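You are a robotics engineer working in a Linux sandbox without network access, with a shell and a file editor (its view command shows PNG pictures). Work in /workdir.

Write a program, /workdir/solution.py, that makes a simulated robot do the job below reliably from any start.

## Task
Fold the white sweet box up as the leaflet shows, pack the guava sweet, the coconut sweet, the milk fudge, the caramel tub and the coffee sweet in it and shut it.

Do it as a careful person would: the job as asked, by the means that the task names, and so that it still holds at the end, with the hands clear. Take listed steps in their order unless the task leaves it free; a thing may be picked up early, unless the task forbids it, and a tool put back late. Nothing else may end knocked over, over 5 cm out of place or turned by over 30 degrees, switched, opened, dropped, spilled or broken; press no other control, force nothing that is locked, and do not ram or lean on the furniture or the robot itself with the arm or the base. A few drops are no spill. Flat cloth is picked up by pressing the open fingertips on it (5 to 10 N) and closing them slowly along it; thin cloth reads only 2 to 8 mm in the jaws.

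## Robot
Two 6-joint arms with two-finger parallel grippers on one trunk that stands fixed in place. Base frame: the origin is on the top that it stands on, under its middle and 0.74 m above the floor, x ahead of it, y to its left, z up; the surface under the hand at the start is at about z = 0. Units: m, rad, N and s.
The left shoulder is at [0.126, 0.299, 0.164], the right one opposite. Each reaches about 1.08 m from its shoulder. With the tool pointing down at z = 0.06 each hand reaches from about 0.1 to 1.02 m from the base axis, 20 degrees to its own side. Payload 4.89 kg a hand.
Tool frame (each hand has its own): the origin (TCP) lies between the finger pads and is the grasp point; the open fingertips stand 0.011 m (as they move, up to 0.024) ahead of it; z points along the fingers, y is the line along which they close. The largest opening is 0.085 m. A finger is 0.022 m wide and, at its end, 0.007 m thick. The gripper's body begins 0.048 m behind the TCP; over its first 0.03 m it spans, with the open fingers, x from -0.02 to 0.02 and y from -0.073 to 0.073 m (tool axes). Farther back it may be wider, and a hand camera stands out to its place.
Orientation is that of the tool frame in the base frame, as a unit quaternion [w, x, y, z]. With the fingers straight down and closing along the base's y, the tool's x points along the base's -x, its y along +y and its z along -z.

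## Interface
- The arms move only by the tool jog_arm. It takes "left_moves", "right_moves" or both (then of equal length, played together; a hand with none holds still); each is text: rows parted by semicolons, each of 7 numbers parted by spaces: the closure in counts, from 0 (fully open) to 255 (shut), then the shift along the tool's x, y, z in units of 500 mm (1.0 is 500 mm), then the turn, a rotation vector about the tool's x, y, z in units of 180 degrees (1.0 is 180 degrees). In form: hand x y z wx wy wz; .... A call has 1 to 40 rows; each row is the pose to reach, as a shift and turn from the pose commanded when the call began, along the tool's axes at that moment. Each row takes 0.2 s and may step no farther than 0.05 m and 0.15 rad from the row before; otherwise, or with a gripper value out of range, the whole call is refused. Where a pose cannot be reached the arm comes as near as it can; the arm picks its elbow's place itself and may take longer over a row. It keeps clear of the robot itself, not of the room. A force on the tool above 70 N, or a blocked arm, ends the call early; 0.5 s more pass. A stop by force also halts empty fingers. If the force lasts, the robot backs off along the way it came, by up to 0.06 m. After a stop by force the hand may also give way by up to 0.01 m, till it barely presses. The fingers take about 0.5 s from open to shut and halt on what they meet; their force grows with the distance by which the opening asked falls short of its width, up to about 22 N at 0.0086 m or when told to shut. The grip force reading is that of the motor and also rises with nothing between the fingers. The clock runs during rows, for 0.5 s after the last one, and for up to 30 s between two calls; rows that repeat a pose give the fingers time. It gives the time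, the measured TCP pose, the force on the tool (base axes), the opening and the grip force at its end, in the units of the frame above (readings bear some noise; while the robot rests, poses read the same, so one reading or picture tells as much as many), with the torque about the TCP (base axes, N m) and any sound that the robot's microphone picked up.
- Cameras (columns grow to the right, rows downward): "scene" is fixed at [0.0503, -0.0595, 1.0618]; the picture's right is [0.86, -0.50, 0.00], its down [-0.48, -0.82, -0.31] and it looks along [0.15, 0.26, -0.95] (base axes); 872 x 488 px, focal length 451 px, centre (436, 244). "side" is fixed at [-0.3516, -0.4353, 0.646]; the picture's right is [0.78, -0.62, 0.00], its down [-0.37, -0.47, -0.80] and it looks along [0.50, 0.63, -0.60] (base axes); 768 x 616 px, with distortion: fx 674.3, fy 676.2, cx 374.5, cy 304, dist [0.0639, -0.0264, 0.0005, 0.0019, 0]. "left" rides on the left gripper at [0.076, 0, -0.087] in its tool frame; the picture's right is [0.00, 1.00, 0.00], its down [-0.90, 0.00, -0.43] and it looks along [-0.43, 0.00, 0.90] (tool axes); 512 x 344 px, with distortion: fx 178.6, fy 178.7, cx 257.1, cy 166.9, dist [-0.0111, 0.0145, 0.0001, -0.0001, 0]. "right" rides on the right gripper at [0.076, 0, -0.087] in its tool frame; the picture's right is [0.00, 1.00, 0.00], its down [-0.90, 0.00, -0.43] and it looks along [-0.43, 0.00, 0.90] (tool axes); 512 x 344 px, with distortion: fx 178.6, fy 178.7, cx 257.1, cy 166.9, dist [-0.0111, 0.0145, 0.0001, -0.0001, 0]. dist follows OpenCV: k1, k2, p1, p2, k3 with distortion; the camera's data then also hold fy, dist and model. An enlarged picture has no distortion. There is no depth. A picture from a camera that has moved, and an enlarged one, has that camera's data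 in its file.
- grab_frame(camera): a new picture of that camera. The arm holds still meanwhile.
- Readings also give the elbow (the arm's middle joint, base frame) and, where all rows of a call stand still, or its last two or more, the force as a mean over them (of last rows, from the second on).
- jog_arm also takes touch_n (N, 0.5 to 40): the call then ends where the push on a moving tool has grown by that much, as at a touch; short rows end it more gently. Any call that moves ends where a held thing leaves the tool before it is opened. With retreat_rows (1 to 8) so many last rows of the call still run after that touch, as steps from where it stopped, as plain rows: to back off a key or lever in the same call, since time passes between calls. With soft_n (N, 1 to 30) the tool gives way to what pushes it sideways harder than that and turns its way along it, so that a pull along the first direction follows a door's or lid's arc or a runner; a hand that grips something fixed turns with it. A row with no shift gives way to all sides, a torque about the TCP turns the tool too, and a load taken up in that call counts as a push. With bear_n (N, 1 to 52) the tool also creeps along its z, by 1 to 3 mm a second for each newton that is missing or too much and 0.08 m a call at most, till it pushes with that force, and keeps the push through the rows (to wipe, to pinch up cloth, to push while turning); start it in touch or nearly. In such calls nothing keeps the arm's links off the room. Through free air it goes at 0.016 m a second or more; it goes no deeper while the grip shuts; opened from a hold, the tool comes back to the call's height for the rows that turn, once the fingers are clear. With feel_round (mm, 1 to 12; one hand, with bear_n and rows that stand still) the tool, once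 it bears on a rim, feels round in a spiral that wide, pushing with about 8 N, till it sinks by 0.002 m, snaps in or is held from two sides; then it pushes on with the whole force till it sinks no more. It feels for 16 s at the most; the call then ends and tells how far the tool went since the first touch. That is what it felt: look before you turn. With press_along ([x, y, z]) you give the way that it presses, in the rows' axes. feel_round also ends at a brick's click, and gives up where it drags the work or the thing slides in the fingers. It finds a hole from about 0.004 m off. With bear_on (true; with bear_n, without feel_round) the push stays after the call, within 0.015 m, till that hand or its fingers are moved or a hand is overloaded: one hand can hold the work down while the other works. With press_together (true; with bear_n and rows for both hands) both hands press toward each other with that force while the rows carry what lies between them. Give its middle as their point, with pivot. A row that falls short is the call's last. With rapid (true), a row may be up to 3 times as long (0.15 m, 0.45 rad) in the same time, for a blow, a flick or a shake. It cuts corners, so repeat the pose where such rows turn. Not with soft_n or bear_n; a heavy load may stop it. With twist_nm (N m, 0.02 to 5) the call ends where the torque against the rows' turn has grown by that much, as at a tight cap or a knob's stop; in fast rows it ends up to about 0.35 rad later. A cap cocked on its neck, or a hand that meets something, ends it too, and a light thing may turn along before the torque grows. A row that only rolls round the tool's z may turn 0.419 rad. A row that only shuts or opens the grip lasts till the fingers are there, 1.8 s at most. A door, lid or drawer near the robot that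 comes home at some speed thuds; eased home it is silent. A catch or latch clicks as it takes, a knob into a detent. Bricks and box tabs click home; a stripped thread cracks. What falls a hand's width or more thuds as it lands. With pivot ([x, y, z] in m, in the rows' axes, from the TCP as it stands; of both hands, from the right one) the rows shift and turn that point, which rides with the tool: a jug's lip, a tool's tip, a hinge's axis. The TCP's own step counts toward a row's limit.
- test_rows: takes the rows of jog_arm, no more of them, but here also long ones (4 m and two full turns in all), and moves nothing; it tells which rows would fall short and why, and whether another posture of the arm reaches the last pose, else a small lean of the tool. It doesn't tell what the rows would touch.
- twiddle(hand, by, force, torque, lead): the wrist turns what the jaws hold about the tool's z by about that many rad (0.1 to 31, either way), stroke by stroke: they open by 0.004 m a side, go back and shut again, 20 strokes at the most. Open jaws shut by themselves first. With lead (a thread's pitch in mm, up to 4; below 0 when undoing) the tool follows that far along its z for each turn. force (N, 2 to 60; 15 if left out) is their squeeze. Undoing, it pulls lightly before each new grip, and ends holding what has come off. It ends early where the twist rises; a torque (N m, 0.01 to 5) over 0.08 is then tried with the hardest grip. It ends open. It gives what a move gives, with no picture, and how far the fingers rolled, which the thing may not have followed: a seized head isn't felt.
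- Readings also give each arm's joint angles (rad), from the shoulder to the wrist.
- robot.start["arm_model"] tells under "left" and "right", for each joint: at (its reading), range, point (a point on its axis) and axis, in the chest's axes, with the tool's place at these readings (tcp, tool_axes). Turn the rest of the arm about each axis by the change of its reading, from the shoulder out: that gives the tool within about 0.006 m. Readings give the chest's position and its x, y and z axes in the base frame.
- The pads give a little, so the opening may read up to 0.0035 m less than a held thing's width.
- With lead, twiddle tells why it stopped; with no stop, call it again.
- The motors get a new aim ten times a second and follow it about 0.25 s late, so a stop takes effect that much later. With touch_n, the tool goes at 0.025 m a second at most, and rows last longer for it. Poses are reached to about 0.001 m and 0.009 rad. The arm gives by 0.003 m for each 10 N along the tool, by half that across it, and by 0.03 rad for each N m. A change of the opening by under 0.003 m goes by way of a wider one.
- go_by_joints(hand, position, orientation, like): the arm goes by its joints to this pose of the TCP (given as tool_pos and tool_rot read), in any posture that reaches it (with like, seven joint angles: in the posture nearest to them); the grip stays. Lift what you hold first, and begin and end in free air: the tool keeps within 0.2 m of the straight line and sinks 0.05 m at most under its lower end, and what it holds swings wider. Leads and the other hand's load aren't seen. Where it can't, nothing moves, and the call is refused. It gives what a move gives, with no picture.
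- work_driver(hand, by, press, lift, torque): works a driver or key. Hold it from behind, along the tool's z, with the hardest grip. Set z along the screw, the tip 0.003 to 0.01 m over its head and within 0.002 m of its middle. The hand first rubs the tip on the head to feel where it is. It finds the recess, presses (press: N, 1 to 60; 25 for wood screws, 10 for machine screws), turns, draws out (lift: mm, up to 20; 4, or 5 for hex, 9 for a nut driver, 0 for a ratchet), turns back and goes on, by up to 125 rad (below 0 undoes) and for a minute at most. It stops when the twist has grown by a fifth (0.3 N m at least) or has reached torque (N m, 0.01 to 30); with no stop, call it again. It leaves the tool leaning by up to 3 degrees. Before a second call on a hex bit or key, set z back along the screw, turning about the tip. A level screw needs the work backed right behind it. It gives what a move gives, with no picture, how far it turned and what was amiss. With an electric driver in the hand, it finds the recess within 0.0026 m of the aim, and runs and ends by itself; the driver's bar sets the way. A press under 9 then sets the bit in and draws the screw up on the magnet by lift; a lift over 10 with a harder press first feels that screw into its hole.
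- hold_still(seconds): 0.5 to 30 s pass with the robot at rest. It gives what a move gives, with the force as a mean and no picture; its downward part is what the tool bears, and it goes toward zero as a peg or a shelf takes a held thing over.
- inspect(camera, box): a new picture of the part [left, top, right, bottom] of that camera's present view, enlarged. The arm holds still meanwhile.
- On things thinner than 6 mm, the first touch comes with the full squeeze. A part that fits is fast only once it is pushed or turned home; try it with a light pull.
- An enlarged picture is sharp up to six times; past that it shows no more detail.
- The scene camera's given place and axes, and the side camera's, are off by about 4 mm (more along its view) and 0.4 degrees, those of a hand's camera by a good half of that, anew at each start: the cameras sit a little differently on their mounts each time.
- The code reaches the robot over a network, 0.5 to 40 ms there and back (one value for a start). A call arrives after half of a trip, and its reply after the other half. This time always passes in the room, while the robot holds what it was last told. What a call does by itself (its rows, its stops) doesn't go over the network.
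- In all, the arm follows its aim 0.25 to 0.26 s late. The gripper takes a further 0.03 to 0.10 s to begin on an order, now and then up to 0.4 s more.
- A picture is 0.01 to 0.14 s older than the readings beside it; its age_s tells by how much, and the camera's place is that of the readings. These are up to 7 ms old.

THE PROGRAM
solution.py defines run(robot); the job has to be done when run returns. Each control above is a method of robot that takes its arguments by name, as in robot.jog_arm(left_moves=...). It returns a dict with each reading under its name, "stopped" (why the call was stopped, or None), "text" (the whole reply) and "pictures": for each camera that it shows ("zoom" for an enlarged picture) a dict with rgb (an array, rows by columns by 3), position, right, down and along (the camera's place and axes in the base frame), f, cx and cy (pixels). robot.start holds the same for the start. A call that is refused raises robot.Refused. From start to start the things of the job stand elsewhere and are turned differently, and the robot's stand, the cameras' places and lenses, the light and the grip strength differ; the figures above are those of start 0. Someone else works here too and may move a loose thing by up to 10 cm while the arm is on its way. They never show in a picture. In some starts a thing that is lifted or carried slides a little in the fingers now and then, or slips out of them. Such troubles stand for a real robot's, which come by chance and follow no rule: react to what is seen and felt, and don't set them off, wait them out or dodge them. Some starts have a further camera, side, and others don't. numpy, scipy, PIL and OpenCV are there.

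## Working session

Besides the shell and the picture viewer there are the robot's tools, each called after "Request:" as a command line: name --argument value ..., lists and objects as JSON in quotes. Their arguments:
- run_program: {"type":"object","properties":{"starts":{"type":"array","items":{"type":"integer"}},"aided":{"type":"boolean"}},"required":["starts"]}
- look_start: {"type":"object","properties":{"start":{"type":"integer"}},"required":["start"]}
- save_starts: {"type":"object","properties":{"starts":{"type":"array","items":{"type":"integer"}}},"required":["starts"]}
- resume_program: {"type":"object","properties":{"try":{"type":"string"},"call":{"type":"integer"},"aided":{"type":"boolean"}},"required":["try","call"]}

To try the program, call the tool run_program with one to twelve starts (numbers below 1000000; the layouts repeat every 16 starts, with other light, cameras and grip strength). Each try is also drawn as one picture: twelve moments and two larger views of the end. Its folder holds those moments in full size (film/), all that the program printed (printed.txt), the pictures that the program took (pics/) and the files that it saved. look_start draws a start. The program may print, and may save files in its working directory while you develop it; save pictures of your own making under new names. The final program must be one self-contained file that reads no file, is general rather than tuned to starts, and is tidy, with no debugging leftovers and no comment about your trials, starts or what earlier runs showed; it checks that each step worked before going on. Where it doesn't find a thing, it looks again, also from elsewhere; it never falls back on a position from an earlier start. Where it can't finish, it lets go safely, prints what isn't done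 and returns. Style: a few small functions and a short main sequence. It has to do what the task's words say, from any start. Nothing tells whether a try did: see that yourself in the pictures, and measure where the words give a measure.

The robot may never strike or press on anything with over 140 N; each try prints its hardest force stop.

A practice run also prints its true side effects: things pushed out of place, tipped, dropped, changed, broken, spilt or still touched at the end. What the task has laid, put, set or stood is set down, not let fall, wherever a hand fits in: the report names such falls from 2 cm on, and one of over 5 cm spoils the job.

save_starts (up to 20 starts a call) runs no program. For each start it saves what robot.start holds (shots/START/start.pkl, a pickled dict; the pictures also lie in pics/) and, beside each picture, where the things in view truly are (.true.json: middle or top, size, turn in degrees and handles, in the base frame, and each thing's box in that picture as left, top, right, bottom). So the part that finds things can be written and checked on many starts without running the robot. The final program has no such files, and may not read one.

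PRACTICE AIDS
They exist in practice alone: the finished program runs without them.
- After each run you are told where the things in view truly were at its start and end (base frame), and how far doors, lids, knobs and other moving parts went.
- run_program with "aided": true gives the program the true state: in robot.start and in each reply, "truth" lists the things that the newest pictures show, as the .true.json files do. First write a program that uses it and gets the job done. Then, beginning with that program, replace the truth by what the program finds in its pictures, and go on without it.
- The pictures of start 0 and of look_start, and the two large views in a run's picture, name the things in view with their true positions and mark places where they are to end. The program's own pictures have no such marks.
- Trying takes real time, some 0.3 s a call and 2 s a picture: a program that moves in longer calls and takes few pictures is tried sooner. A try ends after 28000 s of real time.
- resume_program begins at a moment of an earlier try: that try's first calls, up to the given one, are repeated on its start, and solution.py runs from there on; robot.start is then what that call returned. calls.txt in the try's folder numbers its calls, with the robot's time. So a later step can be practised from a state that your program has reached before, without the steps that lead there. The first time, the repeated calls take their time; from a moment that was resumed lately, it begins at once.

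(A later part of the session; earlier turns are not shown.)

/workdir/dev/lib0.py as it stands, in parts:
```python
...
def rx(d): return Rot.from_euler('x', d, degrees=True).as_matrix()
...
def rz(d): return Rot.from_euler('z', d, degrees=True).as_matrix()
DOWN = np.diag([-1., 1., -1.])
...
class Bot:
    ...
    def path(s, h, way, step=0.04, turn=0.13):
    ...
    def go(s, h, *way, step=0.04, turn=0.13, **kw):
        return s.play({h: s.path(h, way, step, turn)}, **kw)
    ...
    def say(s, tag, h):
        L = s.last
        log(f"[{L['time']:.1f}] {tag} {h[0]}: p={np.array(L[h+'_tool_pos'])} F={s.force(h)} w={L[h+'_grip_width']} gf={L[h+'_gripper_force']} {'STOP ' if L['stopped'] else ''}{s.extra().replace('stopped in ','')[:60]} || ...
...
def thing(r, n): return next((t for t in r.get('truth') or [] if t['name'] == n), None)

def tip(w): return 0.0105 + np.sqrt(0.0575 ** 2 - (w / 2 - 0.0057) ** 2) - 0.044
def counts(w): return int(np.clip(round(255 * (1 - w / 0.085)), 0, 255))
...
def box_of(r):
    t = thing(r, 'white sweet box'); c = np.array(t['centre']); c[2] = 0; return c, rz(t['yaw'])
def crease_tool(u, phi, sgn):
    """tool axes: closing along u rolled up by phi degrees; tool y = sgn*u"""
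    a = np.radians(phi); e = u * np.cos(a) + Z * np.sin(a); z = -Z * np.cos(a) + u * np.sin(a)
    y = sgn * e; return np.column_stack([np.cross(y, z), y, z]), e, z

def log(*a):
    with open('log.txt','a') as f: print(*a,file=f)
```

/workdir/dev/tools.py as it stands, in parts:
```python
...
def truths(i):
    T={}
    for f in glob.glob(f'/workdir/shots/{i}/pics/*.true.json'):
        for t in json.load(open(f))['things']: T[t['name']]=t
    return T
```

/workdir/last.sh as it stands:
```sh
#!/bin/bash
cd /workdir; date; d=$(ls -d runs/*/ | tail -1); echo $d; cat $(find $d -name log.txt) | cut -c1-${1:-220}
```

```bash
cd /workdir/dev; cat > e10.py <<'EOF'
def run(robot):
    b=Bot(robot); h='right'
    b.go(h,([0.25,0.0,0.3],None,255),([0.10,0.13,0.2],rz(90)@DOWN),([0.10,0.13,0.035],))
    b.go(h,([0.10,0.13,0.019],),([0.10,0.08,0.019],),([0.10,0.08,0.04],),([0.11,0.14,0.04],),([0.11,0.14,0.019],),([0.11,-0.02,0.019],),([0.11,-0.02,0.04],),step=0.025); b.say('drag',h)
    c,B=box_of(b.last)
    RH=rx(15)@rz(90)@DOWN; ph=c+B@[-0.03,0.07,0.006]-RH[:,2]*0.024
    b.go(h,(ph+[0,0,0.02],RH),(ph-[0,0,0.007],)); b.say('hold',h)
    h='left'
    c,B=box_of(b.last); u=B@[-1,0,0]; o=c+B@[-0.0915,-0.04,0.0015]; L=0.049
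    def pose(uo,zo,phi,w):
        R,e,z=crease_tool(u,phi,1)
        return o+u*uo+Z*zo-e*w/2-z*tip(w),R,counts(w)
    w=0.05
    p,R,g=pose(L+0.007,0.008,-6,w)
    b.go(h,([0.35,0.3,0.3],R,g),(p+[0,0,0.15],),(p,)); b.say('over',h)
    robot.grab_frame(camera='scene')
    b.go(h,pose(L+0.007,-0.005,-6,w),touch_n=2); b.say('table',h)
    z0=b.pose(h)[0][2]-pose(0,0,-6,w)[0][2]; log('z0',z0)
    b.go(h,pose(L+0.004,z0+0.0002,-6,w),pose(L-0.003,z0+0.0002,-6,w),(None,),(None,)); b.say('edge',h)
    way=[]
    for k,th in enumerate((5,13,22,31,40)):
        t=np.radians(th); r=L-0.003-0.0006*k
        way.append(pose(r*np.cos(t),z0+0.0002+L*np.sin(t),-6,w))
    b.go(h,*way); b.say('lift',h)
    robot.grab_frame(camera='left')
    b.go(h,(b.cmd[h][0]+u*0.03,),(None,),(None,)); b.say('away',h)
    def push(th):
        t=np.radians(th); phi=max(th-80,-35); R,e,z=crease_tool(u,phi,1)
        E=np.array([L*np.cos(t)+0.0015*np.sin(t),L*np.sin(t)-0.0015*np.cos(t)])+0.008*np.array([z@u,z[2]])
        return pose(E[0],E[1],phi,0.07)
    now=thing(b.last,'white sweet box left side')['now']
    if now<9: return
    p,R,g=push(now+4)
    b.go(h,(p+u*0.02,R,g),(p,))
    for top in (45,60,90,110,130):
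        now=thing(b.last,'white sweet box left side')['now']
        b.go(h,*[push(t) for t in np.arange(top,now,-8)[::-1]],turn=0.149)
        b.last=robot.hold_still(seconds=1.0); b.say(f'top {top} T={b.last["left_torque"]}',h)
        b.go(h,*[push(t) for t in np.arange(top,max(top-45,15),-8)],turn=0.149)
        b.last=robot.hold_still(seconds=1.0); b.say(f'back T={b.last["left_torque"]}',h)
    b.last=robot.hold_still(seconds=5.0); b.say('later',h)
    robot.grab_frame(camera='scene')
EOF
cat lib0.py e10.py > ../solution.py
```

```text
(no output)
```

Request:
run_program --starts '[12]' --aided true

```text
start 12: the program ran to its end; ended at 21 s after 10 calls; force stops 1, the hardest at 70 N; side effects: sweet box is still touched; picture: runs/013_start12/film.png
truly, at the start (base frame, m): white sweet box middle [0.085, 0.176, 0.002], turned -179.0 degrees; guava sweet middle [0.299, 0.297, 0.018], turned -86.0 degrees; white sweet box inside top [0.085, 0.175, 0.003], turned -179.0 degrees; coconut sweet middle [0.299, 0.207, 0.018], turned -90.0 degrees; milk fudge middle [0.298, 0.117, 0.018], turned -96.0 degrees; caramel tub middle [0.298, 0.027, 0.018], turned -90.0 degrees; coffee sweet middle [0.298, -0.063, 0.018], turned -87.0 degrees; sweet box leaflet middle [0.513, 0.045, 0.133], turned -73.0 degrees; yellow face cloth middle [0.356, 0.613, 0.02], its own corners [[0.258, 0.627, 0.003], [0.335, 0.555, 0.003], [0.529, 0.632, 0.003], [0.325, 0.723, 0.005]], 34% lying open; sweets board middle [0.298, 0.117, 0.005], turned -90.0 degrees; white sweet box left front ear middle [0.2, 0.288, 0.002], turned to -0.0 degrees (shut 90.0, open 0.0); white sweet box left back ear middle [0.203, 0.07, 0.002], turned to 0.0 degrees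 (shut 90.0, open 0.0); white sweet box left lid wing middle [0.195, -0.037, 0.002], turned to 0.0 degrees (shut 90.0, open 0.0)
truly, at the end (base frame, m): white sweet box middle [0.09, 0.068, 0.002], turned 178.0 degrees; guava sweet middle [0.299, 0.297, 0.018], turned -86.0 degrees; white sweet box inside top [0.09, 0.066, 0.003], turned 178.0 degrees; coconut sweet middle [0.299, 0.207, 0.018], turned -90.0 degrees; milk fudge middle [0.298, 0.117, 0.018], turned -96.0 degrees; caramel tub middle [0.298, 0.027, 0.018], turned -90.0 degrees; coffee sweet middle [0.298, -0.063, 0.018], turned -87.0 degrees; white sweet box back wall middle [0.086, -0.041, 0.002], turned to 0.1 degrees (shut 90.0, open 0.0); white sweet box left side middle [0.206, 0.063, 0.002], turned to 0.7 degrees (shut 90.0, open 0.0); sweets board middle [0.298, 0.117, 0.005], turned -90.0 degrees; white sweet box left front ear middle [0.211, 0.173, 0.002], turned to 0.3 degrees (shut 90.0, open 0.0); white sweet box left back ear middle [0.202, -0.045, 0.002], turned to 0.8 degrees (shut 90.0, open 0.0); white sweet box lid middle [0.082, -0.144, 0.002], turned to -0.1 degrees (shut 90.0, open 0.0); white sweet box right back ear middle [-0.03, -0.036, 0.002], turned to 0.7 degrees (shut 90.0, open 0.0); white sweet box front wall middle [0.095, 0.176, 0.002], turned to 0.6 degrees (shut 90.0, open 0.0); white sweet box left lid wing middle [0.188, -0.152, 0.002], turned to 0.0 degrees (shut 90.0, open 0.0)
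truly, parts that move: white sweet box left front ear turns from 90 (shut) to 0 (open) degrees: -0 at the start, -0 to 0.3 on the way, 0.3 at the end; white sweet box left back ear turns from 90 (shut) to 0 (open) degrees: 0 at the start, 0 to 0.8 on the way, 0.8 at the end; white sweet box left lid wing turns from 90 (shut) to 0 (open) degrees: 0 at the start, 0 to 0 on the way, 0 at the end; white sweet box back wall turns from 90 (shut) to 0 (open) degrees: -0 at the start, -0 to 0.3 on the way, 0.1 at the end; white sweet box left side turns from 90 (shut) to 0 (open) degrees: 0 at the start, 0 to 0.7 on the way, 0.7 at the end; white sweet box right side turns from 90 (shut) to 0 (open) degrees: 0 at the start, 0 to 0.5 on the way, 0.5 at the end; white sweet box right back ear turns from 90 (shut) to 0 (open) degrees: 0 at the start, 0 to 0.7 on the way, 0.7 at the end; white sweet box front wall turns from 90 (shut) to 0 (open) degrees: -0 at the start, -0 to 0.8 on the way, 0.6 at the end
```

```bash
/workdir/last.sh
```

```text
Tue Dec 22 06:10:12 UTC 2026
runs/013_start12/
[9.0] drag r: p=[0.1105 0.0114 0.0268] F=[-0.7  0.3  1.1] w=0.0 gf=28.8 STOP stops so far: 1, the hardest at 70 N | row 16 (right hand):  || BOX [91, 67, 2] 177 t0; fw=1
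[10.1] hold r: p=[ 0.117  -0.0088  0.0284] F=[-2.6 -4.2 15.7] w=0.0 gf=29.2 stops so far: 1, the hardest at 70 N || BOX [91, 68, 2] 177 t0; lbe=1
  SHORT left 0.0043 stops so far: 1, the hardest at 70 N
[15.5] over l: p=[0.2144 0.0996 0.0306] F=[-0.1  0.7  0.3] w=0.0504 gf=0.1 stops so far: 1, the hardest at 70 N || BOX [91, 68, 2] 177 t0; lbe=1
[16.7] table l: p=[0.2151 0.1002 0.0236] F=[ 0.6 -0.2  1.9] w=0.0504 gf=0.1 STOP stops so far: 1, the hardest at 70 N | row 1 (left hand): th || BOX [91, 68, 2] 177 t0; lbe=1
z0 -0.001064205775756652
[18.1] edge l: p=[0.2097 0.1021 0.024 ] F=[ 0.5 -0.2  0.2] w=0.0504 gf=0.1 stops so far: 1, the hardest at 70 N || BOX [90, 68, 2] 178 t0; lbe=1
[19.6] lift l: p=[0.1974 0.1027 0.058 ] F=[0.7 0.2 0.6] w=0.0504 gf=0.0 stops so far: 1, the hardest at 70 N || BOX [90, 68, 2] 178 t0; lbe=1
[20.8] away l: p=[0.2258 0.1015 0.0588] F=[0.5 0.5 0.5] w=0.0504 gf=0.2 stops so far: 1, the hardest at 70 N || BOX [90, 68, 2] 178 t0; lbe=1
```

```bash
cd /workdir; ls; cat dev/lib0.py; cat dev/e10.py; cat last.sh
```

```text
dev
last.sh
pics
runs
shots
solution.py
start0
import numpy as np, cv2, time
from PIL import Image
from scipy.spatial.transform import Rotation as Rot
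np.set_printoptions(precision=4, suppress=True, linewidth=200)

def qmat(q): return Rot.from_quat([q[1], q[2], q[3], q[0]]).as_matrix()
def mquat(R):
    x, y, z, w = Rot.from_matrix(R).as_quat(); return [float(w), float(x), float(y), float(z)]
def rx(d): return Rot.from_euler('x', d, degrees=True).as_matrix()
def ry(d): return Rot.from_euler('y', d, degrees=True).as_matrix()
def rz(d): return Rot.from_euler('z', d, degrees=True).as_matrix()
DOWN = np.diag([-1., 1., -1.])
def unit(v): v = np.asarray(v, float); return v / np.linalg.norm(v)

class Bot:
    def __init__(s, robot):
        s.r = robot; s.last = robot.start; s.cmd = {}; s.grip = {}
        for h in ('left', 'right'):
            s.sync(h); s.grip[h] = int(np.clip(round((0.085 - s.last[h + '_grip_width']) / 0.085 * 255), 0, 255))
    def pose(s, h): return np.array(s.last[h + '_tool_pos']), qmat(s.last[h + '_tool_rot'])
    def sync(s, h): s.cmd[h] = s.pose(h)
    def force(s, h): return np.array(s.last[h + '_contact_force'])
    def rows(s, h, path):
        p0, R0 = s.cmd[h]; out = []
        for p, R, g in path:
            d = R0.T @ (p - p0) / 0.5; w = Rot.from_matrix(R0.T @ R).as_rotvec() / np.pi
            out.append(f"{int(g)} " + " ".join(f"{v:.6f}" for v in np.r_[d, w]))
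        return ";".join(out)
    def path(s, h, way, step=0.04, turn=0.13):
        p0, R0 = s.cmd[h]; g = s.grip[h]; out = []
        for w in way:
            p = p0 if w[0] is None else np.asarray(w[0], float); R = R0 if len(w) < 2 or w[1] is None else w[1]
            if len(w) > 2 and w[2] is not None: g = w[2]
            rv = Rot.from_matrix(R0.T @ R).as_rotvec()
            n = max(1, int(np.ceil(max(np.linalg.norm(p - p0) / step, np.linalg.norm(rv) / turn) - 1e-6)))
            for i in range(1, n + 1): out.append((p0 + (p - p0) * i / n, R0 @ Rot.from_rotvec(rv * i / n).as_matrix(), g))
            p0, R0 = p, R
        return out
    def play(s, paths, **kw):
        n = max(len(p) for p in paths.values())
        paths = {h: p + [p[-1]] * (n - len(p)) for h, p in paths.items()}
        for i in range(0, n, 40):
            s.last = s.r.jog_arm(**{h + '_moves': s.rows(h, p[i:i + 40]) for h, p in paths.items()}, **kw)
            for h, p in paths.items():
                e = p[i:i + 40][-1]; s.cmd[h] = e[:2]; s.grip[h] = e[2]
                err = np.linalg.norm(s.pose(h)[0] - e[0])
                if s.last['stopped'] or err > 0.012 or 'bear_n' in kw or 'soft_n' in kw: s.sync(h)
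                if err > 0.004 and np.linalg.norm(s.force(h)) < 3 and not s.last['stopped'] and not kw: log('  SHORT', h, round(err, 4), s.extra())
            if s.last['stopped']: break
        return s.last
    def go(s, h, *way, step=0.04, turn=0.13, **kw):
        return s.play({h: s.path(h, way, step, turn)}, **kw)
    def extra(s):
        keys = ('time', 'left_', 'right_', 'chest', 'left joints', 'right joints')
        return ' | '.join(l for l in s.last['text'].split('\n') if not l.startswith(keys))
    def say(s, tag, h):
        L = s.last
        log(f"[{L['time']:.1f}] {tag} {h[0]}: p={np.array(L[h+'_tool_pos'])} F={s.force(h)} w={L[h+'_grip_width']} gf={L[h+'_gripper_force']} {'STOP ' if L['stopped'] else ''}{s.extra().replace('stopped in ','')[:60]} || {truth_line(L)}")
    def test(s, h, *way):
        return s.r.test_rows(**{h + '_moves': s.rows(h, [(np.asarray(w[0], float), w[1], s.grip[h]) for w in way])})

def project(cam, P):
    P = np.asarray(P, float) - cam['position']
    z = P @ cam['along']; x = P @ cam['right'] / z; y = P @ cam['down'] / z
    if 'dist' in cam:
        k1, k2, p1, p2, k3 = cam['dist']; r2 = x * x + y * y; k = 1 + k1 * r2 + k2 * r2 ** 2 + k3 * r2 ** 3
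        x, y = x * k + 2 * p1 * x * y + p2 * (r2 + 2 * x * x), y * k + p1 * (r2 + 2 * y * y) + 2 * p2 * x * y
    return np.stack([cam['cx'] + cam['f'] * x, cam['cy'] + cam.get('fy', cam['f']) * y], -1)

def zoom_on(robot, name, cam, P):
    uv = project(cam, P); lo = uv.min(0); hi = uv.max(0); H, W = cam['rgb'].shape[:2]
    return robot.inspect(camera=name, box=[int(max(lo[0], 0)), int(max(lo[1], 0)), int(min(hi[0] + 1, W)), int(min(hi[1] + 1, H))])

def truth_line(r):
    out = []
    for t in r.get('truth') or []:
        n = t['name']
        if n == 'white sweet box': out.append(f"BOX {[round(v*1000) for v in t['centre']]} {t['yaw']:.0f} t{t['tilt']}")
        elif 'now' in t and abs(t['now'])>0.7: out.append(f"{''.join(w[0] for w in n[16:].split())}={t['now']:.0f}")
    return '; '.join(out)
def thing(r, n): return next((t for t in r.get('truth') or [] if t['name'] == n), None)

def tip(w): return 0.0105 + np.sqrt(0.0575 ** 2 - (w / 2 - 0.0057) ** 2) - 0.044
def counts(w): return int(np.clip(round(255 * (1 - w / 0.085)), 0, 255))
Z = np.array([0, 0, 1.])
def box_of(r):
    t = thing(r, 'white sweet box'); c = np.array(t['centre']); c[2] = 0; return c, rz(t['yaw'])
def crease_tool(u, phi, sgn):
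    """tool axes: closing along u rolled up by phi degrees; tool y = sgn*u"""
    a = np.radians(phi); e = u * np.cos(a) + Z * np.sin(a); z = -Z * np.cos(a) + u * np.sin(a)
    y = sgn * e; return np.column_stack([np.cross(y, z), y, z]), e, z

def log(*a):
    with open('log.txt','a') as f: print(*a,file=f)
def run(robot):
    b=Bot(robot); h='right'
    b.go(h,([0.25,0.0,0.3],None,255),([0.10,0.13,0.2],rz(90)@DOWN),([0.10,0.13,0.035],))
    b.go(h,([0.10,0.13,0.019],),([0.10,0.08,0.019],),([0.10,0.08,0.04],),([0.11,0.14,0.04],),([0.11,0.14,0.019],),([0.11,-0.02,0.019],),([0.11,-0.02,0.04],),step=0.025); b.say('drag',h)
    c,B=box_of(b.last)
    RH=rx(15)@rz(90)@DOWN; ph=c+B@[-0.03,0.07,0.006]-RH[:,2]*0.024
    b.go(h,(ph+[0,0,0.02],RH),(ph-[0,0,0.007],)); b.say('hold',h)
    h='left'
    c,B=box_of(b.last); u=B@[-1,0,0]; o=c+B@[-0.0915,-0.04,0.0015]; L=0.049
    def pose(uo,zo,phi,w):
        R,e,z=crease_tool(u,phi,1)
        return o+u*uo+Z*zo-e*w/2-z*tip(w),R,counts(w)
    w=0.05
    p,R,g=pose(L+0.007,0.008,-6,w)
    b.go(h,([0.35,0.3,0.3],R,g),(p+[0,0,0.15],),(p,)); b.say('over',h)
    robot.grab_frame(camera='scene')
    b.go(h,pose(L+0.007,-0.005,-6,w),touch_n=2); b.say('table',h)
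    z0=b.pose(h)[0][2]-pose(0,0,-6,w)[0][2]; log('z0',z0)
    b.go(h,pose(L+0.004,z0+0.0002,-6,w),pose(L-0.003,z0+0.0002,-6,w),(None,),(None,)); b.say('edge',h)
    way=[]
    for k,th in enumerate((5,13,22,31,40)):
        t=np.radians(th); r=L-0.003-0.0006*k
        way.append(pose(r*np.cos(t),z0+0.0002+L*np.sin(t),-6,w))
    b.go(h,*way); b.say('lift',h)
    robot.grab_frame(camera='left')
    b.go(h,(b.cmd[h][0]+u*0.03,),(None,),(None,)); b.say('away',h)
    def push(th):
        t=np.radians(th); phi=max(th-80,-35); R,e,z=crease_tool(u,phi,1)
        E=np.array([L*np.cos(t)+0.0015*np.sin(t),L*np.sin(t)-0.0015*np.cos(t)])+0.008*np.array([z@u,z[2]])
        return pose(E[0],E[1],phi,0.07)
    now=thing(b.last,'white sweet box left side')['now']
    if now<9: return
    p,R,g=push(now+4)
    b.go(h,(p+u*0.02,R,g),(p,))
    for top in (45,60,90,110,130):
        now=thing(b.last,'white sweet box left side')['now']
        b.go(h,*[push(t) for t in np.arange(top,now,-8)[::-1]],turn=0.149)
        b.last=robot.hold_still(seconds=1.0); b.say(f'top {top} T={b.last["left_torque"]}',h)
        b.go(h,*[push(t) for t in np.arange(top,max(top-45,15),-8)],turn=0.149)
        b.last=robot.hold_still(seconds=1.0); b.say(f'back T={b.last["left_torque"]}',h)
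    b.last=robot.hold_still(seconds=5.0); b.say('later',h)
    robot.grab_frame(camera='scene')
#!/bin/bash
cd /workdir; date; d=$(ls -d runs/*/ | tail -1); echo $d; cat $(find $d -name log.txt) | cut -c1-${1:-220}
```

```bash
cd /workdir; cat dev/kin.py; cat dev/tools.py; ls runs; ls runs/013
```

```text
import numpy as np
from lib0 import rx,ry,rz,DOWN,tip,unit,Z
M=np.diag([1.,-1,1])
LO=np.array([-2.967,-1.658,0.035,-1.152,-2.967,-3.054]); HI=np.array([2.967,1.955,2.862,4.765,2.967,3.054])
BASE=np.array([0.06,-0.42,0.164])
def Rx(a): c,s=np.cos(a),np.sin(a); return np.array([[1,0,0],[0,c,-s],[0,s,c]])
def Ry(a): c,s=np.cos(a),np.sin(a); return np.array([[c,0,s],[0,1,0],[-s,0,c]])
def Rz(a): c,s=np.cos(a),np.sin(a); return np.array([[c,-s,0],[s,c,0],[0,0,1]])
def fk(h,q):
    A=Rz(q[0]); n=A[:,1]; S=BASE+0.138*n
    d1=A@[np.sin(q[1]),0,np.cos(q[1])]; d2=A@[np.sin(q[1]+q[2]),0,np.cos(q[1]+q[2])]
    E=S+0.425*d1-0.131*n; W1=E+0.392*d2; W2=W1+0.127*n
    P=A@Ry(q[1]+q[2]-q[3]); W=W2+0.1*P[:,0]
    R=P@Rx(-(q[4]-np.pi/2))@Rz(-q[5])@DOWN
    pts=dict(B=BASE,S=S,E=E,W1=W1,W2=W2,W=W,n=n,d1=d1,d2=d2,a=P[:,0],p=W+0.242*R[:,2])
    if h=='left': pts={k:M@v for k,v in pts.items()}; R=M@R@M
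    pts['R']=R; return pts
def ik(h,p,R,flip=False):
    p=np.asarray(p,float)
    if h=='left': p=M@p; R=M@R@M
    W=p-0.242*R[:,2]-BASE; r=np.hypot(W[0],W[1])
    if r<0.1345: return None
    q1=np.arctan2(W[1],W[0])-np.arcsin(0.134/r)
    A=Rz(q1); Q=A.T@R@DOWN     # Ry(pitch) Rx(b) Rz(-q6)
    z=Q[:,2]; b=-np.arcsin(np.clip(z[1],-1,1)); pitch=np.arctan2(z[0],z[2])
    if flip: b=np.pi-b; pitch+=np.pi
    q5=(np.pi/2-b+np.pi)%(2*np.pi)-np.pi
    T=(Ry(pitch)@Rx(b)).T@Q; q6=-np.arctan2(T[1,0],T[0,0])
    w=A.T@W-0.1*Ry(pitch)[:,0]; d2=w[0]**2+w[2]**2
    c=(d2-0.425**2-0.392**2)/(2*0.425*0.392)
    if abs(c)>1: return None
    q3=np.arccos(c); q2=np.arctan2(w[0],w[2])-np.arctan2(0.392*np.sin(q3),0.425+0.392*c)
    q4=(q2+q3-pitch-1.8+np.pi)%(2*np.pi)-np.pi+1.8
    return np.array([(q1+np.pi)%(2*np.pi)-np.pi,q2,q3,q4,q5,q6])
def caps(h,q,w=0.03):
    k=fk(h,q); n=k['n']; R=k['R']; p=k['p']; t=lambda *v:p+R@np.array(v)
    C={'base':(k['B']-[0,0,0.12],k['B']+[0,0,0.02],0.068),
       'shoulder':(k['S']-0.10*n,k['S']+0.02*n,0.062),
       'upper':(k['S'],k['S']+0.4*k['d1'],0.05),
       'elbow':(k['E']+0.02*n,k['E']+0.14*n,0.058),
       'fore':(k['E'],k['W1'],0.04),
       'w1':(k['W1']-0.02*n,k['W1']+0.12*n,0.041),
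       'w2':(k['W2']-0.01*k['a'],k['W2']+0.11*k['a'],0.041),
       'w3':(k['W']-0.02*R[:,2],t(0,0,-0.10),0.041),
       'cam':(t(0.04,0,-0.11),t(0.08,0,-0.10),0.026),
       'palm':(t(0,-0.05,-0.065),t(0,0.05,-0.065),0.024),
       'knuck':(t(0,-w/2-0.015,-0.035),t(0,w/2+0.015,-0.035),0.017),
       'f1':(t(0,-w/2-.003,-0.02),t(0,-w/2-.003,tip(w)-0.01),0.011),'f2':(t(0,w/2+.003,-0.02),t(0,w/2+.003,tip(w)-0.01),0.011)}
    return C
POLE={'foot':(np.array([0,0,0.]),np.array([0,0,0.03]),0.052),'bracket':(np.array([-0.085,0,0.088]),np.array([0.04,0,0.088]),0.032),'tube':(np.array([0,0,0.1]),np.array([-0.2,0,0.94]),0.021)}
def segd(A,B):
    """min distances between two capsule sets"""
    p1=np.array([c[0] for c in A.values()])[:,None]; d1=np.array([c[1] for c in A.values()])[:,None]-p1
    p2=np.array([c[0] for c in B.values()])[None]; d2=np.array([c[1] for c in B.values()])[None]-p2
    r=p1-p2; a=(d1*d1).sum(-1); e=(d2*d2).sum(-1); f=(d2*r).sum(-1); c=(d1*r).sum(-1); b=(d1*d2).sum(-1)
    s=np.clip((b*f-c*e)/np.maximum(a*e-b*b,1e-12),0,1); t=np.clip((b*s+f)/e,0,1); s=np.clip((b*t-c)/a,0,1)
    D=np.linalg.norm(r+d1*s[...,None]-d2*t[...,None],axis=-1)-np.array([c[2] for c in A.values()])[:,None]-np.array([c[2] for c in B.values()])[None]
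    i,j=np.unravel_index(D.argmin(),D.shape); return D[i,j],list(A)[i]+'/'+list(B)[j]
def sub(C,*k): return {n:C[n] for n in k}
HAND=('w3','cam','palm','knuck','f1','f2')
def clear(h,q,w=0.03,other=None,extra=None):
    if q is None: return -1,'noik'
    m=np.minimum(q-LO,HI-q)
    if m.min()<0: return -0.5,'J%d'%(m.argmin()+1)
    C=caps(h,q,w)
    d,n=segd(C,POLE)
    out=[(d+0.03,n),segd(sub(C,'w1','w2',*HAND),sub(C,'base','shoulder','upper')),segd(sub(C,'cam','palm','knuck','f1','f2'),sub(C,'fore')),segd(sub(C,'cam','knuck','f1','f2'),sub(C,'w1'))]
    lo=min(((min(C[n][0][2],C[n][1][2])-C[n][2]+0.03),n+'/table') for n in ('w1','w2','w3','cam','palm')); out.append(lo)
    if other is not None: d,n=segd(C,other); out.append((d,n+'(o)'))
    if extra is not None: out.append(segd(C,extra))
    return min(out)
def q6(j): return np.array([j[0],j[1],j[3],j[4],j[5],j[6]])
def q7(q): return [float(v) for v in (q[0],q[1],0,q[2],q[3],q[4],q[5])]
import sys, json, glob, pickle
sys.path.insert(0,'/workdir/dev')
from lib0 import *
def load(path):
    c=json.load(open(path.replace('.png','.json')))
    for k in ('position','right','down','along','dist'):
        if k in c: c[k]=np.array(c[k],float)
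    c['rgb']=np.array(Image.open(path).convert('RGB')); return c
def ortho(cam,c,B,xr,yr,res,z=0.003):
    xs=np.arange(xr[0],xr[1],res); ys=np.arange(yr[0],yr[1],res)
    X,Y=np.meshgrid(xs,ys); P=np.stack([X,Y,0*X],-1)@B.T+[c[0],c[1],z]
    uv=project(cam,P).astype(np.float32)
    return cv2.remap(cam['rgb'],uv[...,0]-0.5,uv[...,1]-0.5,cv2.INTER_CUBIC), (uv[...,0]>2)&(uv[...,1]>2)&(uv[...,0]<cam['rgb'].shape[1]-2)&(uv[...,1]<cam['rgb'].shape[0]-2)
def montage(files,out,cols=3,w=None):
    ims=[Image.open(f).convert('RGB') for f in files]
    if w: ims=[i.resize((w,int(i.size[1]*w/i.size[0])),Image.LANCZOS) for i in ims]
    W=max(i.size[0] for i in ims); H=max(i.size[1] for i in ims)
    M=Image.new('RGB',(W*cols,H*((len(ims)+cols-1)//cols)))
    from PIL import ImageDraw
    for k,(i,f) in enumerate(zip(ims,files)):
        ImageDraw.Draw(i).text((3,3),f.split('/')[-1],fill=(255,0,0)); M.paste(i,((k%cols)*W,(k//cols)*H))
    M.save(out)
HALF=[(0,-188),(31,-188),(33,-191),(65,-191),(67,-188),(85,-188),(88,-140),(88,-135),(93,-135),(93,-84),(94.5,-84),(94.5,-142),(128,-142),(138.5,-122),(138.5,-81),(140.5,-81),(140.5,81),(138.5,81),(138.5,117),(128,136.5),(94.5,136.5),(94.5,84),(92,84),(92,133),(88,133),(88,140),(98,143),(112,158),(128.5,184),(128.5,268),(88,284),(88,291),(83,291),(71,332),(0,332)]
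OUT=np.array(HALF+[(-x,y) for x,y in HALF[::-1]])/1000
def truths(i):
    T={}
    for f in glob.glob(f'/workdir/shots/{i}/pics/*.true.json'):
        for t in json.load(open(f))['things']: T[t['name']]=t
    return T
002_start14
003_start14
004_start12
005_start12
006_start12
007_start12
008_start12
009_start13
010_start12
011_start12
012_start12
013_start12ls: cannot access 'runs/013': No such file or directory
```

View /workdir/pics/maps.png

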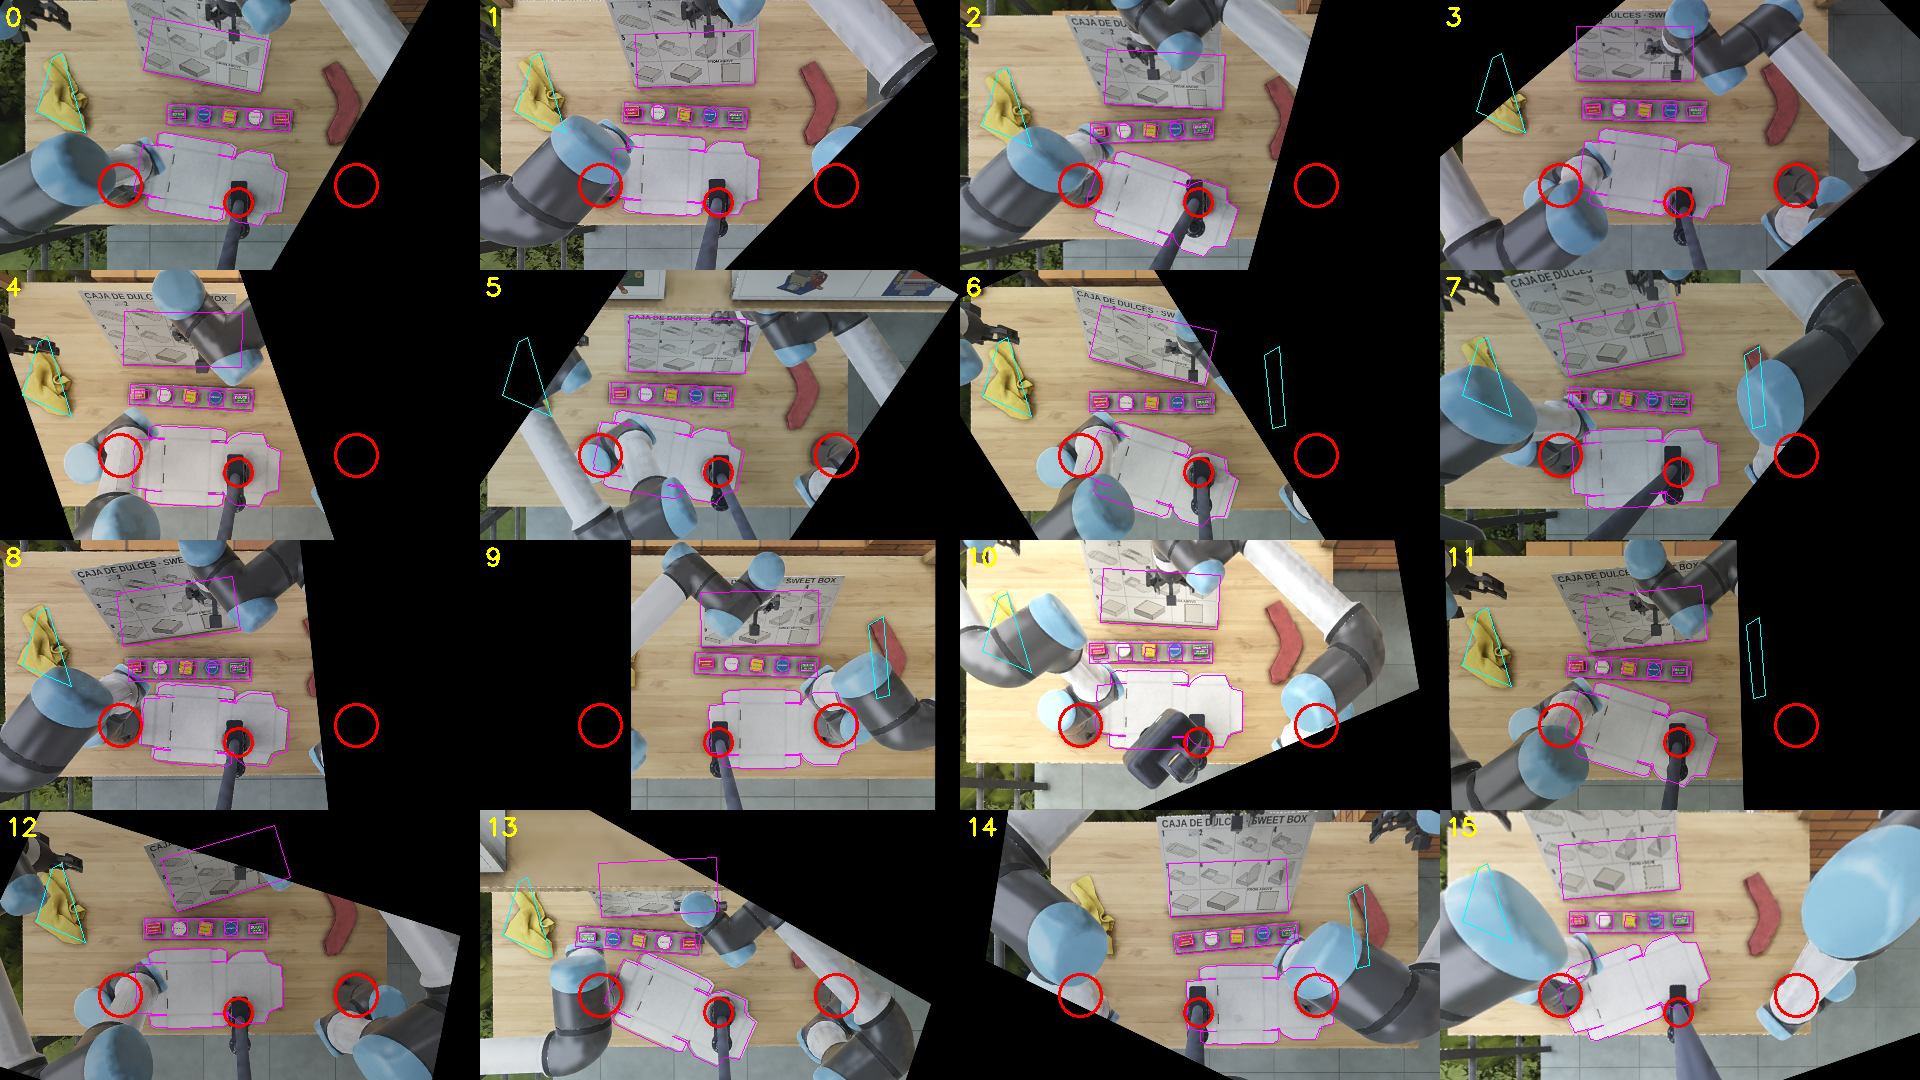

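View /workdir/pics/leaf.png

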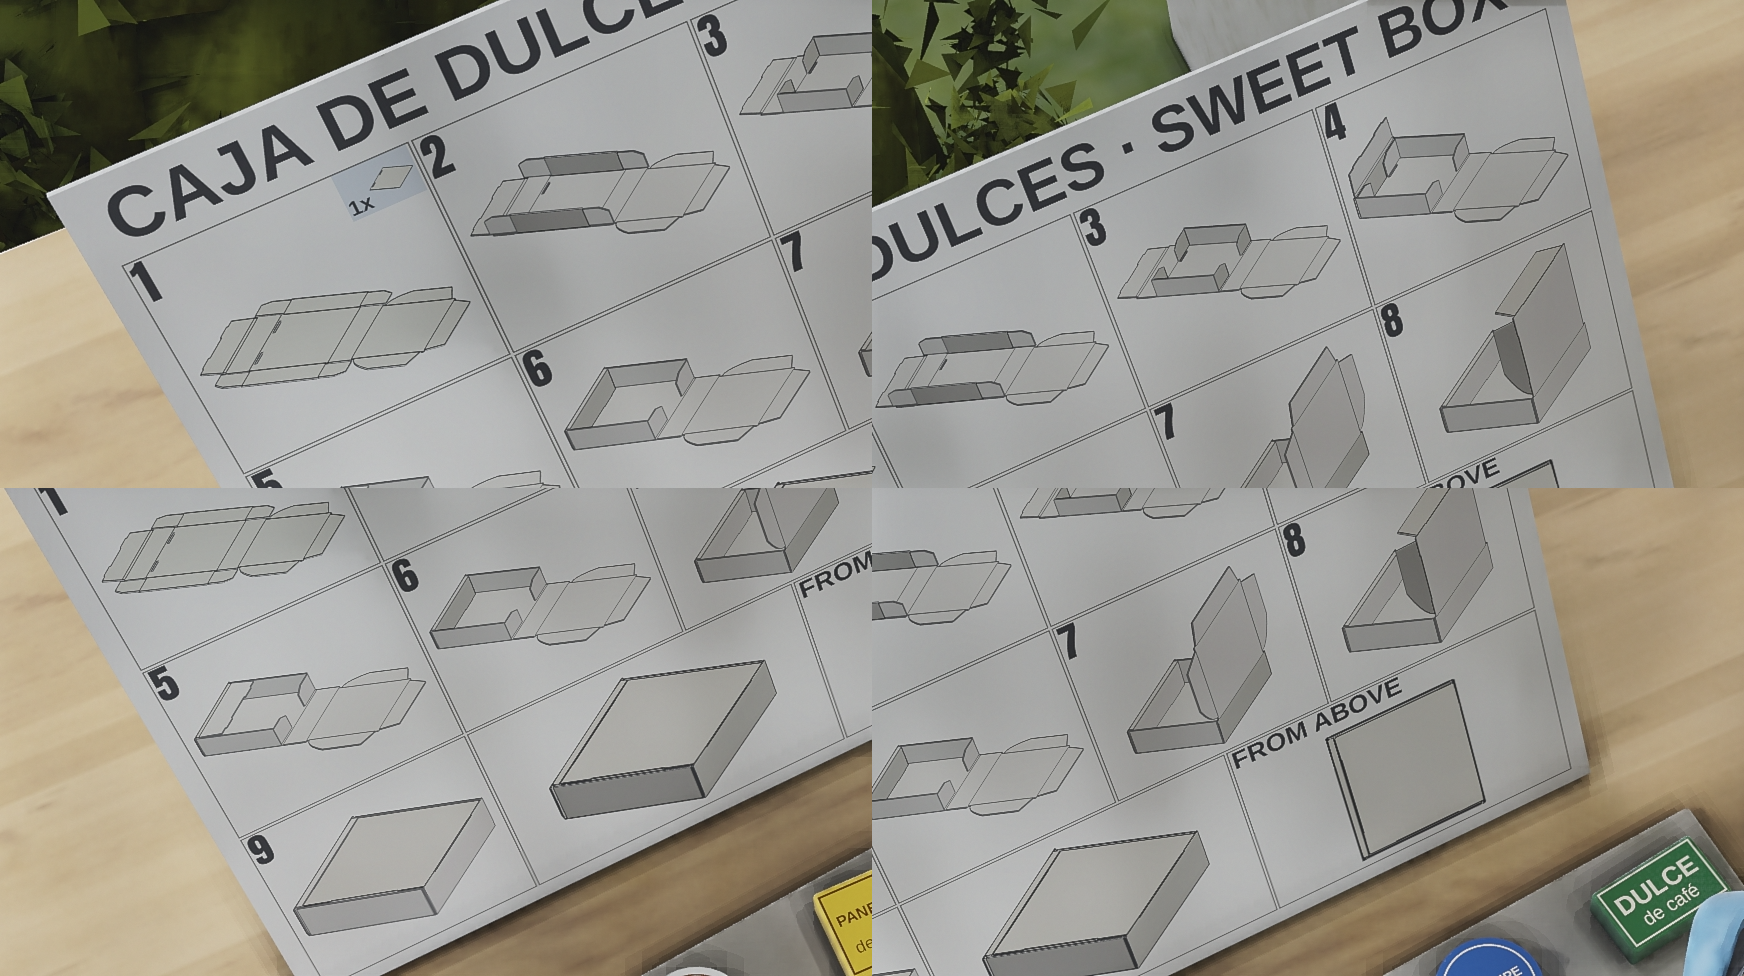

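```bash
cd /workdir; ls pics start0/pics runs/013_start12 runs/013_start12/*; python3 - <<'E'
import sys; sys.path.insert(0,'dev')
from tools import *
T=truths(12)
for k,v in T.items(): print(k, {a:b for a,b in v.items() if a!='name'})
E
```

```text
runs/013_start12/calls.txt
runs/013_start12/film.png
runs/013_start12/log.txt
runs/013_start12/printed.txt
runs/013_start12/solution.py

pics:
leaf.png
m.png
maps.png
ortho.png
scenes0.png
scenes1.png

runs/013_start12:
calls.txt
film
film.png
log.txt
pics
printed.txt
solution.py

runs/013_start12/film:
00_0s.png
01_0s.png
02_5s.png
03_5s.png
04_16s.png
05_16s.png
06_16s.png
07_16s.png
08_21s.png
09_21s.png
10_21s.png
11_21s.png

runs/013_start12/pics:
000_left.json
000_left.png
000_right.json
000_right.png
000_scene.json
000_scene.png
000_side.json
000_side.png
007_scene.json
007_scene.png
011_left.json
011_left.png

start0/pics:
000_left.json
000_left.png
000_right.json
000_right.png
000_scene.json
000_scene.png
000_side.json
000_side.png
white sweet box {'centre': [0.085, 0.176, 0.002], 'size': [0.183, 0.168, 0.003], 'yaw': -179.0, 'tilt': 0, 'foot_top_z': [0.0, 0.003]}
guava sweet {'centre': [0.299, 0.297, 0.018], 'size': [0.052, 0.036, 0.018], 'yaw': -86.0, 'tilt': 0, 'foot_top_z': [0.009, 0.027], 'box': [100, 3, 152, 42]}
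white sweet box inside {'top': [0.085, 0.175, 0.003], 'size': [0.156, 0.131], 'yaw': -179.0}
coconut sweet {'centre': [0.299, 0.207, 0.018], 'size': [0.048, 0.048, 0.017], 'yaw': -90.0, 'tilt': 0, 'foot_top_z': [0.009, 0.026], 'box': [31, -7, 87, 43]}
milk fudge {'centre': [0.298, 0.117, 0.018], 'size': [0.044, 0.044, 0.017], 'yaw': -96.0, 'tilt': 0, 'foot_top_z': [0.009, 0.026], 'box': [-33, -12, 25, 41]}
caramel tub {'centre': [0.298, 0.027, 0.018], 'size': [0.048, 0.048, 0.018], 'yaw': -90.0, 'tilt': 0, 'foot_top_z': [0.009, 0.027]}
coffee sweet {'centre': [0.298, -0.063, 0.018], 'size': [0.054, 0.034, 0.017], 'yaw': -87.0, 'tilt': 0, 'foot_top_z': [0.009, 0.026]}
sweet box leaflet {'centre': [0.513, 0.045, 0.133], 'size': [0.42, 0.193, 0.265], 'yaw': -73.0, 'tilt': 0, 'foot_top_z': [0.0, 0.265], 'box': [-23, 67, 159, 228]}
yellow face cloth {'centre': [0.356, 0.613, 0.02], 'corners': [[0.513, 0.664, 0.006], [0.325, 0.723, 0.005], [0.249, 0.547, 0.017], [0.529, 0.632, 0.003]], 'top_z': 0.058, 'own_corners': [[0.258, 0.627, 0.003], [0.335, 0.555, 0.003], [0.529, 0.632, 0.003], [0.325, 0.723, 0.005]], 'lies_open': 0.34, 'box': [291, -16, 413, 164]}
sweets board {'centre': [0.298, 0.117, 0.005], 'size': [0.44, 0.072, 0.009], 'yaw': -90.0, 'tilt': 0, 'foot_top_z': [0.0, 0.009], 'box': [-35, -22, 166, 56]}
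white sweet box left front ear {'centre': [0.2, 0.288, 0.002], 'handles': [[0.189, 0.311, 0.002]], 'moves': 'turns', 'axis': [1.0, 0.02, 0.0], 'pivot': [0.201, 0.259, 0.002], 'now': -0.0, 'shut_open': [90.0, 0.0]}
white sweet box left back ear {'centre': [0.203, 0.07, 0.002], 'handles': [[0.194, 0.049, 0.002]], 'moves': 'turns', 'axis': [-1.0, -0.02, 0.0], 'pivot': [0.204, 0.098, 0.002], 'now': 0.0, 'shut_open': [90.0, 0.0]}
white sweet box left lid wing {'centre': [0.195, -0.037, 0.002], 'handles': [[0.209, -0.048, 0.002]], 'moves': 'turns', 'axis': [0.02, -1.0, 0.0], 'pivot': [0.176, -0.034, 0.002], 'now': 0.0, 'shut_open': [90.0, 0.0]}
```

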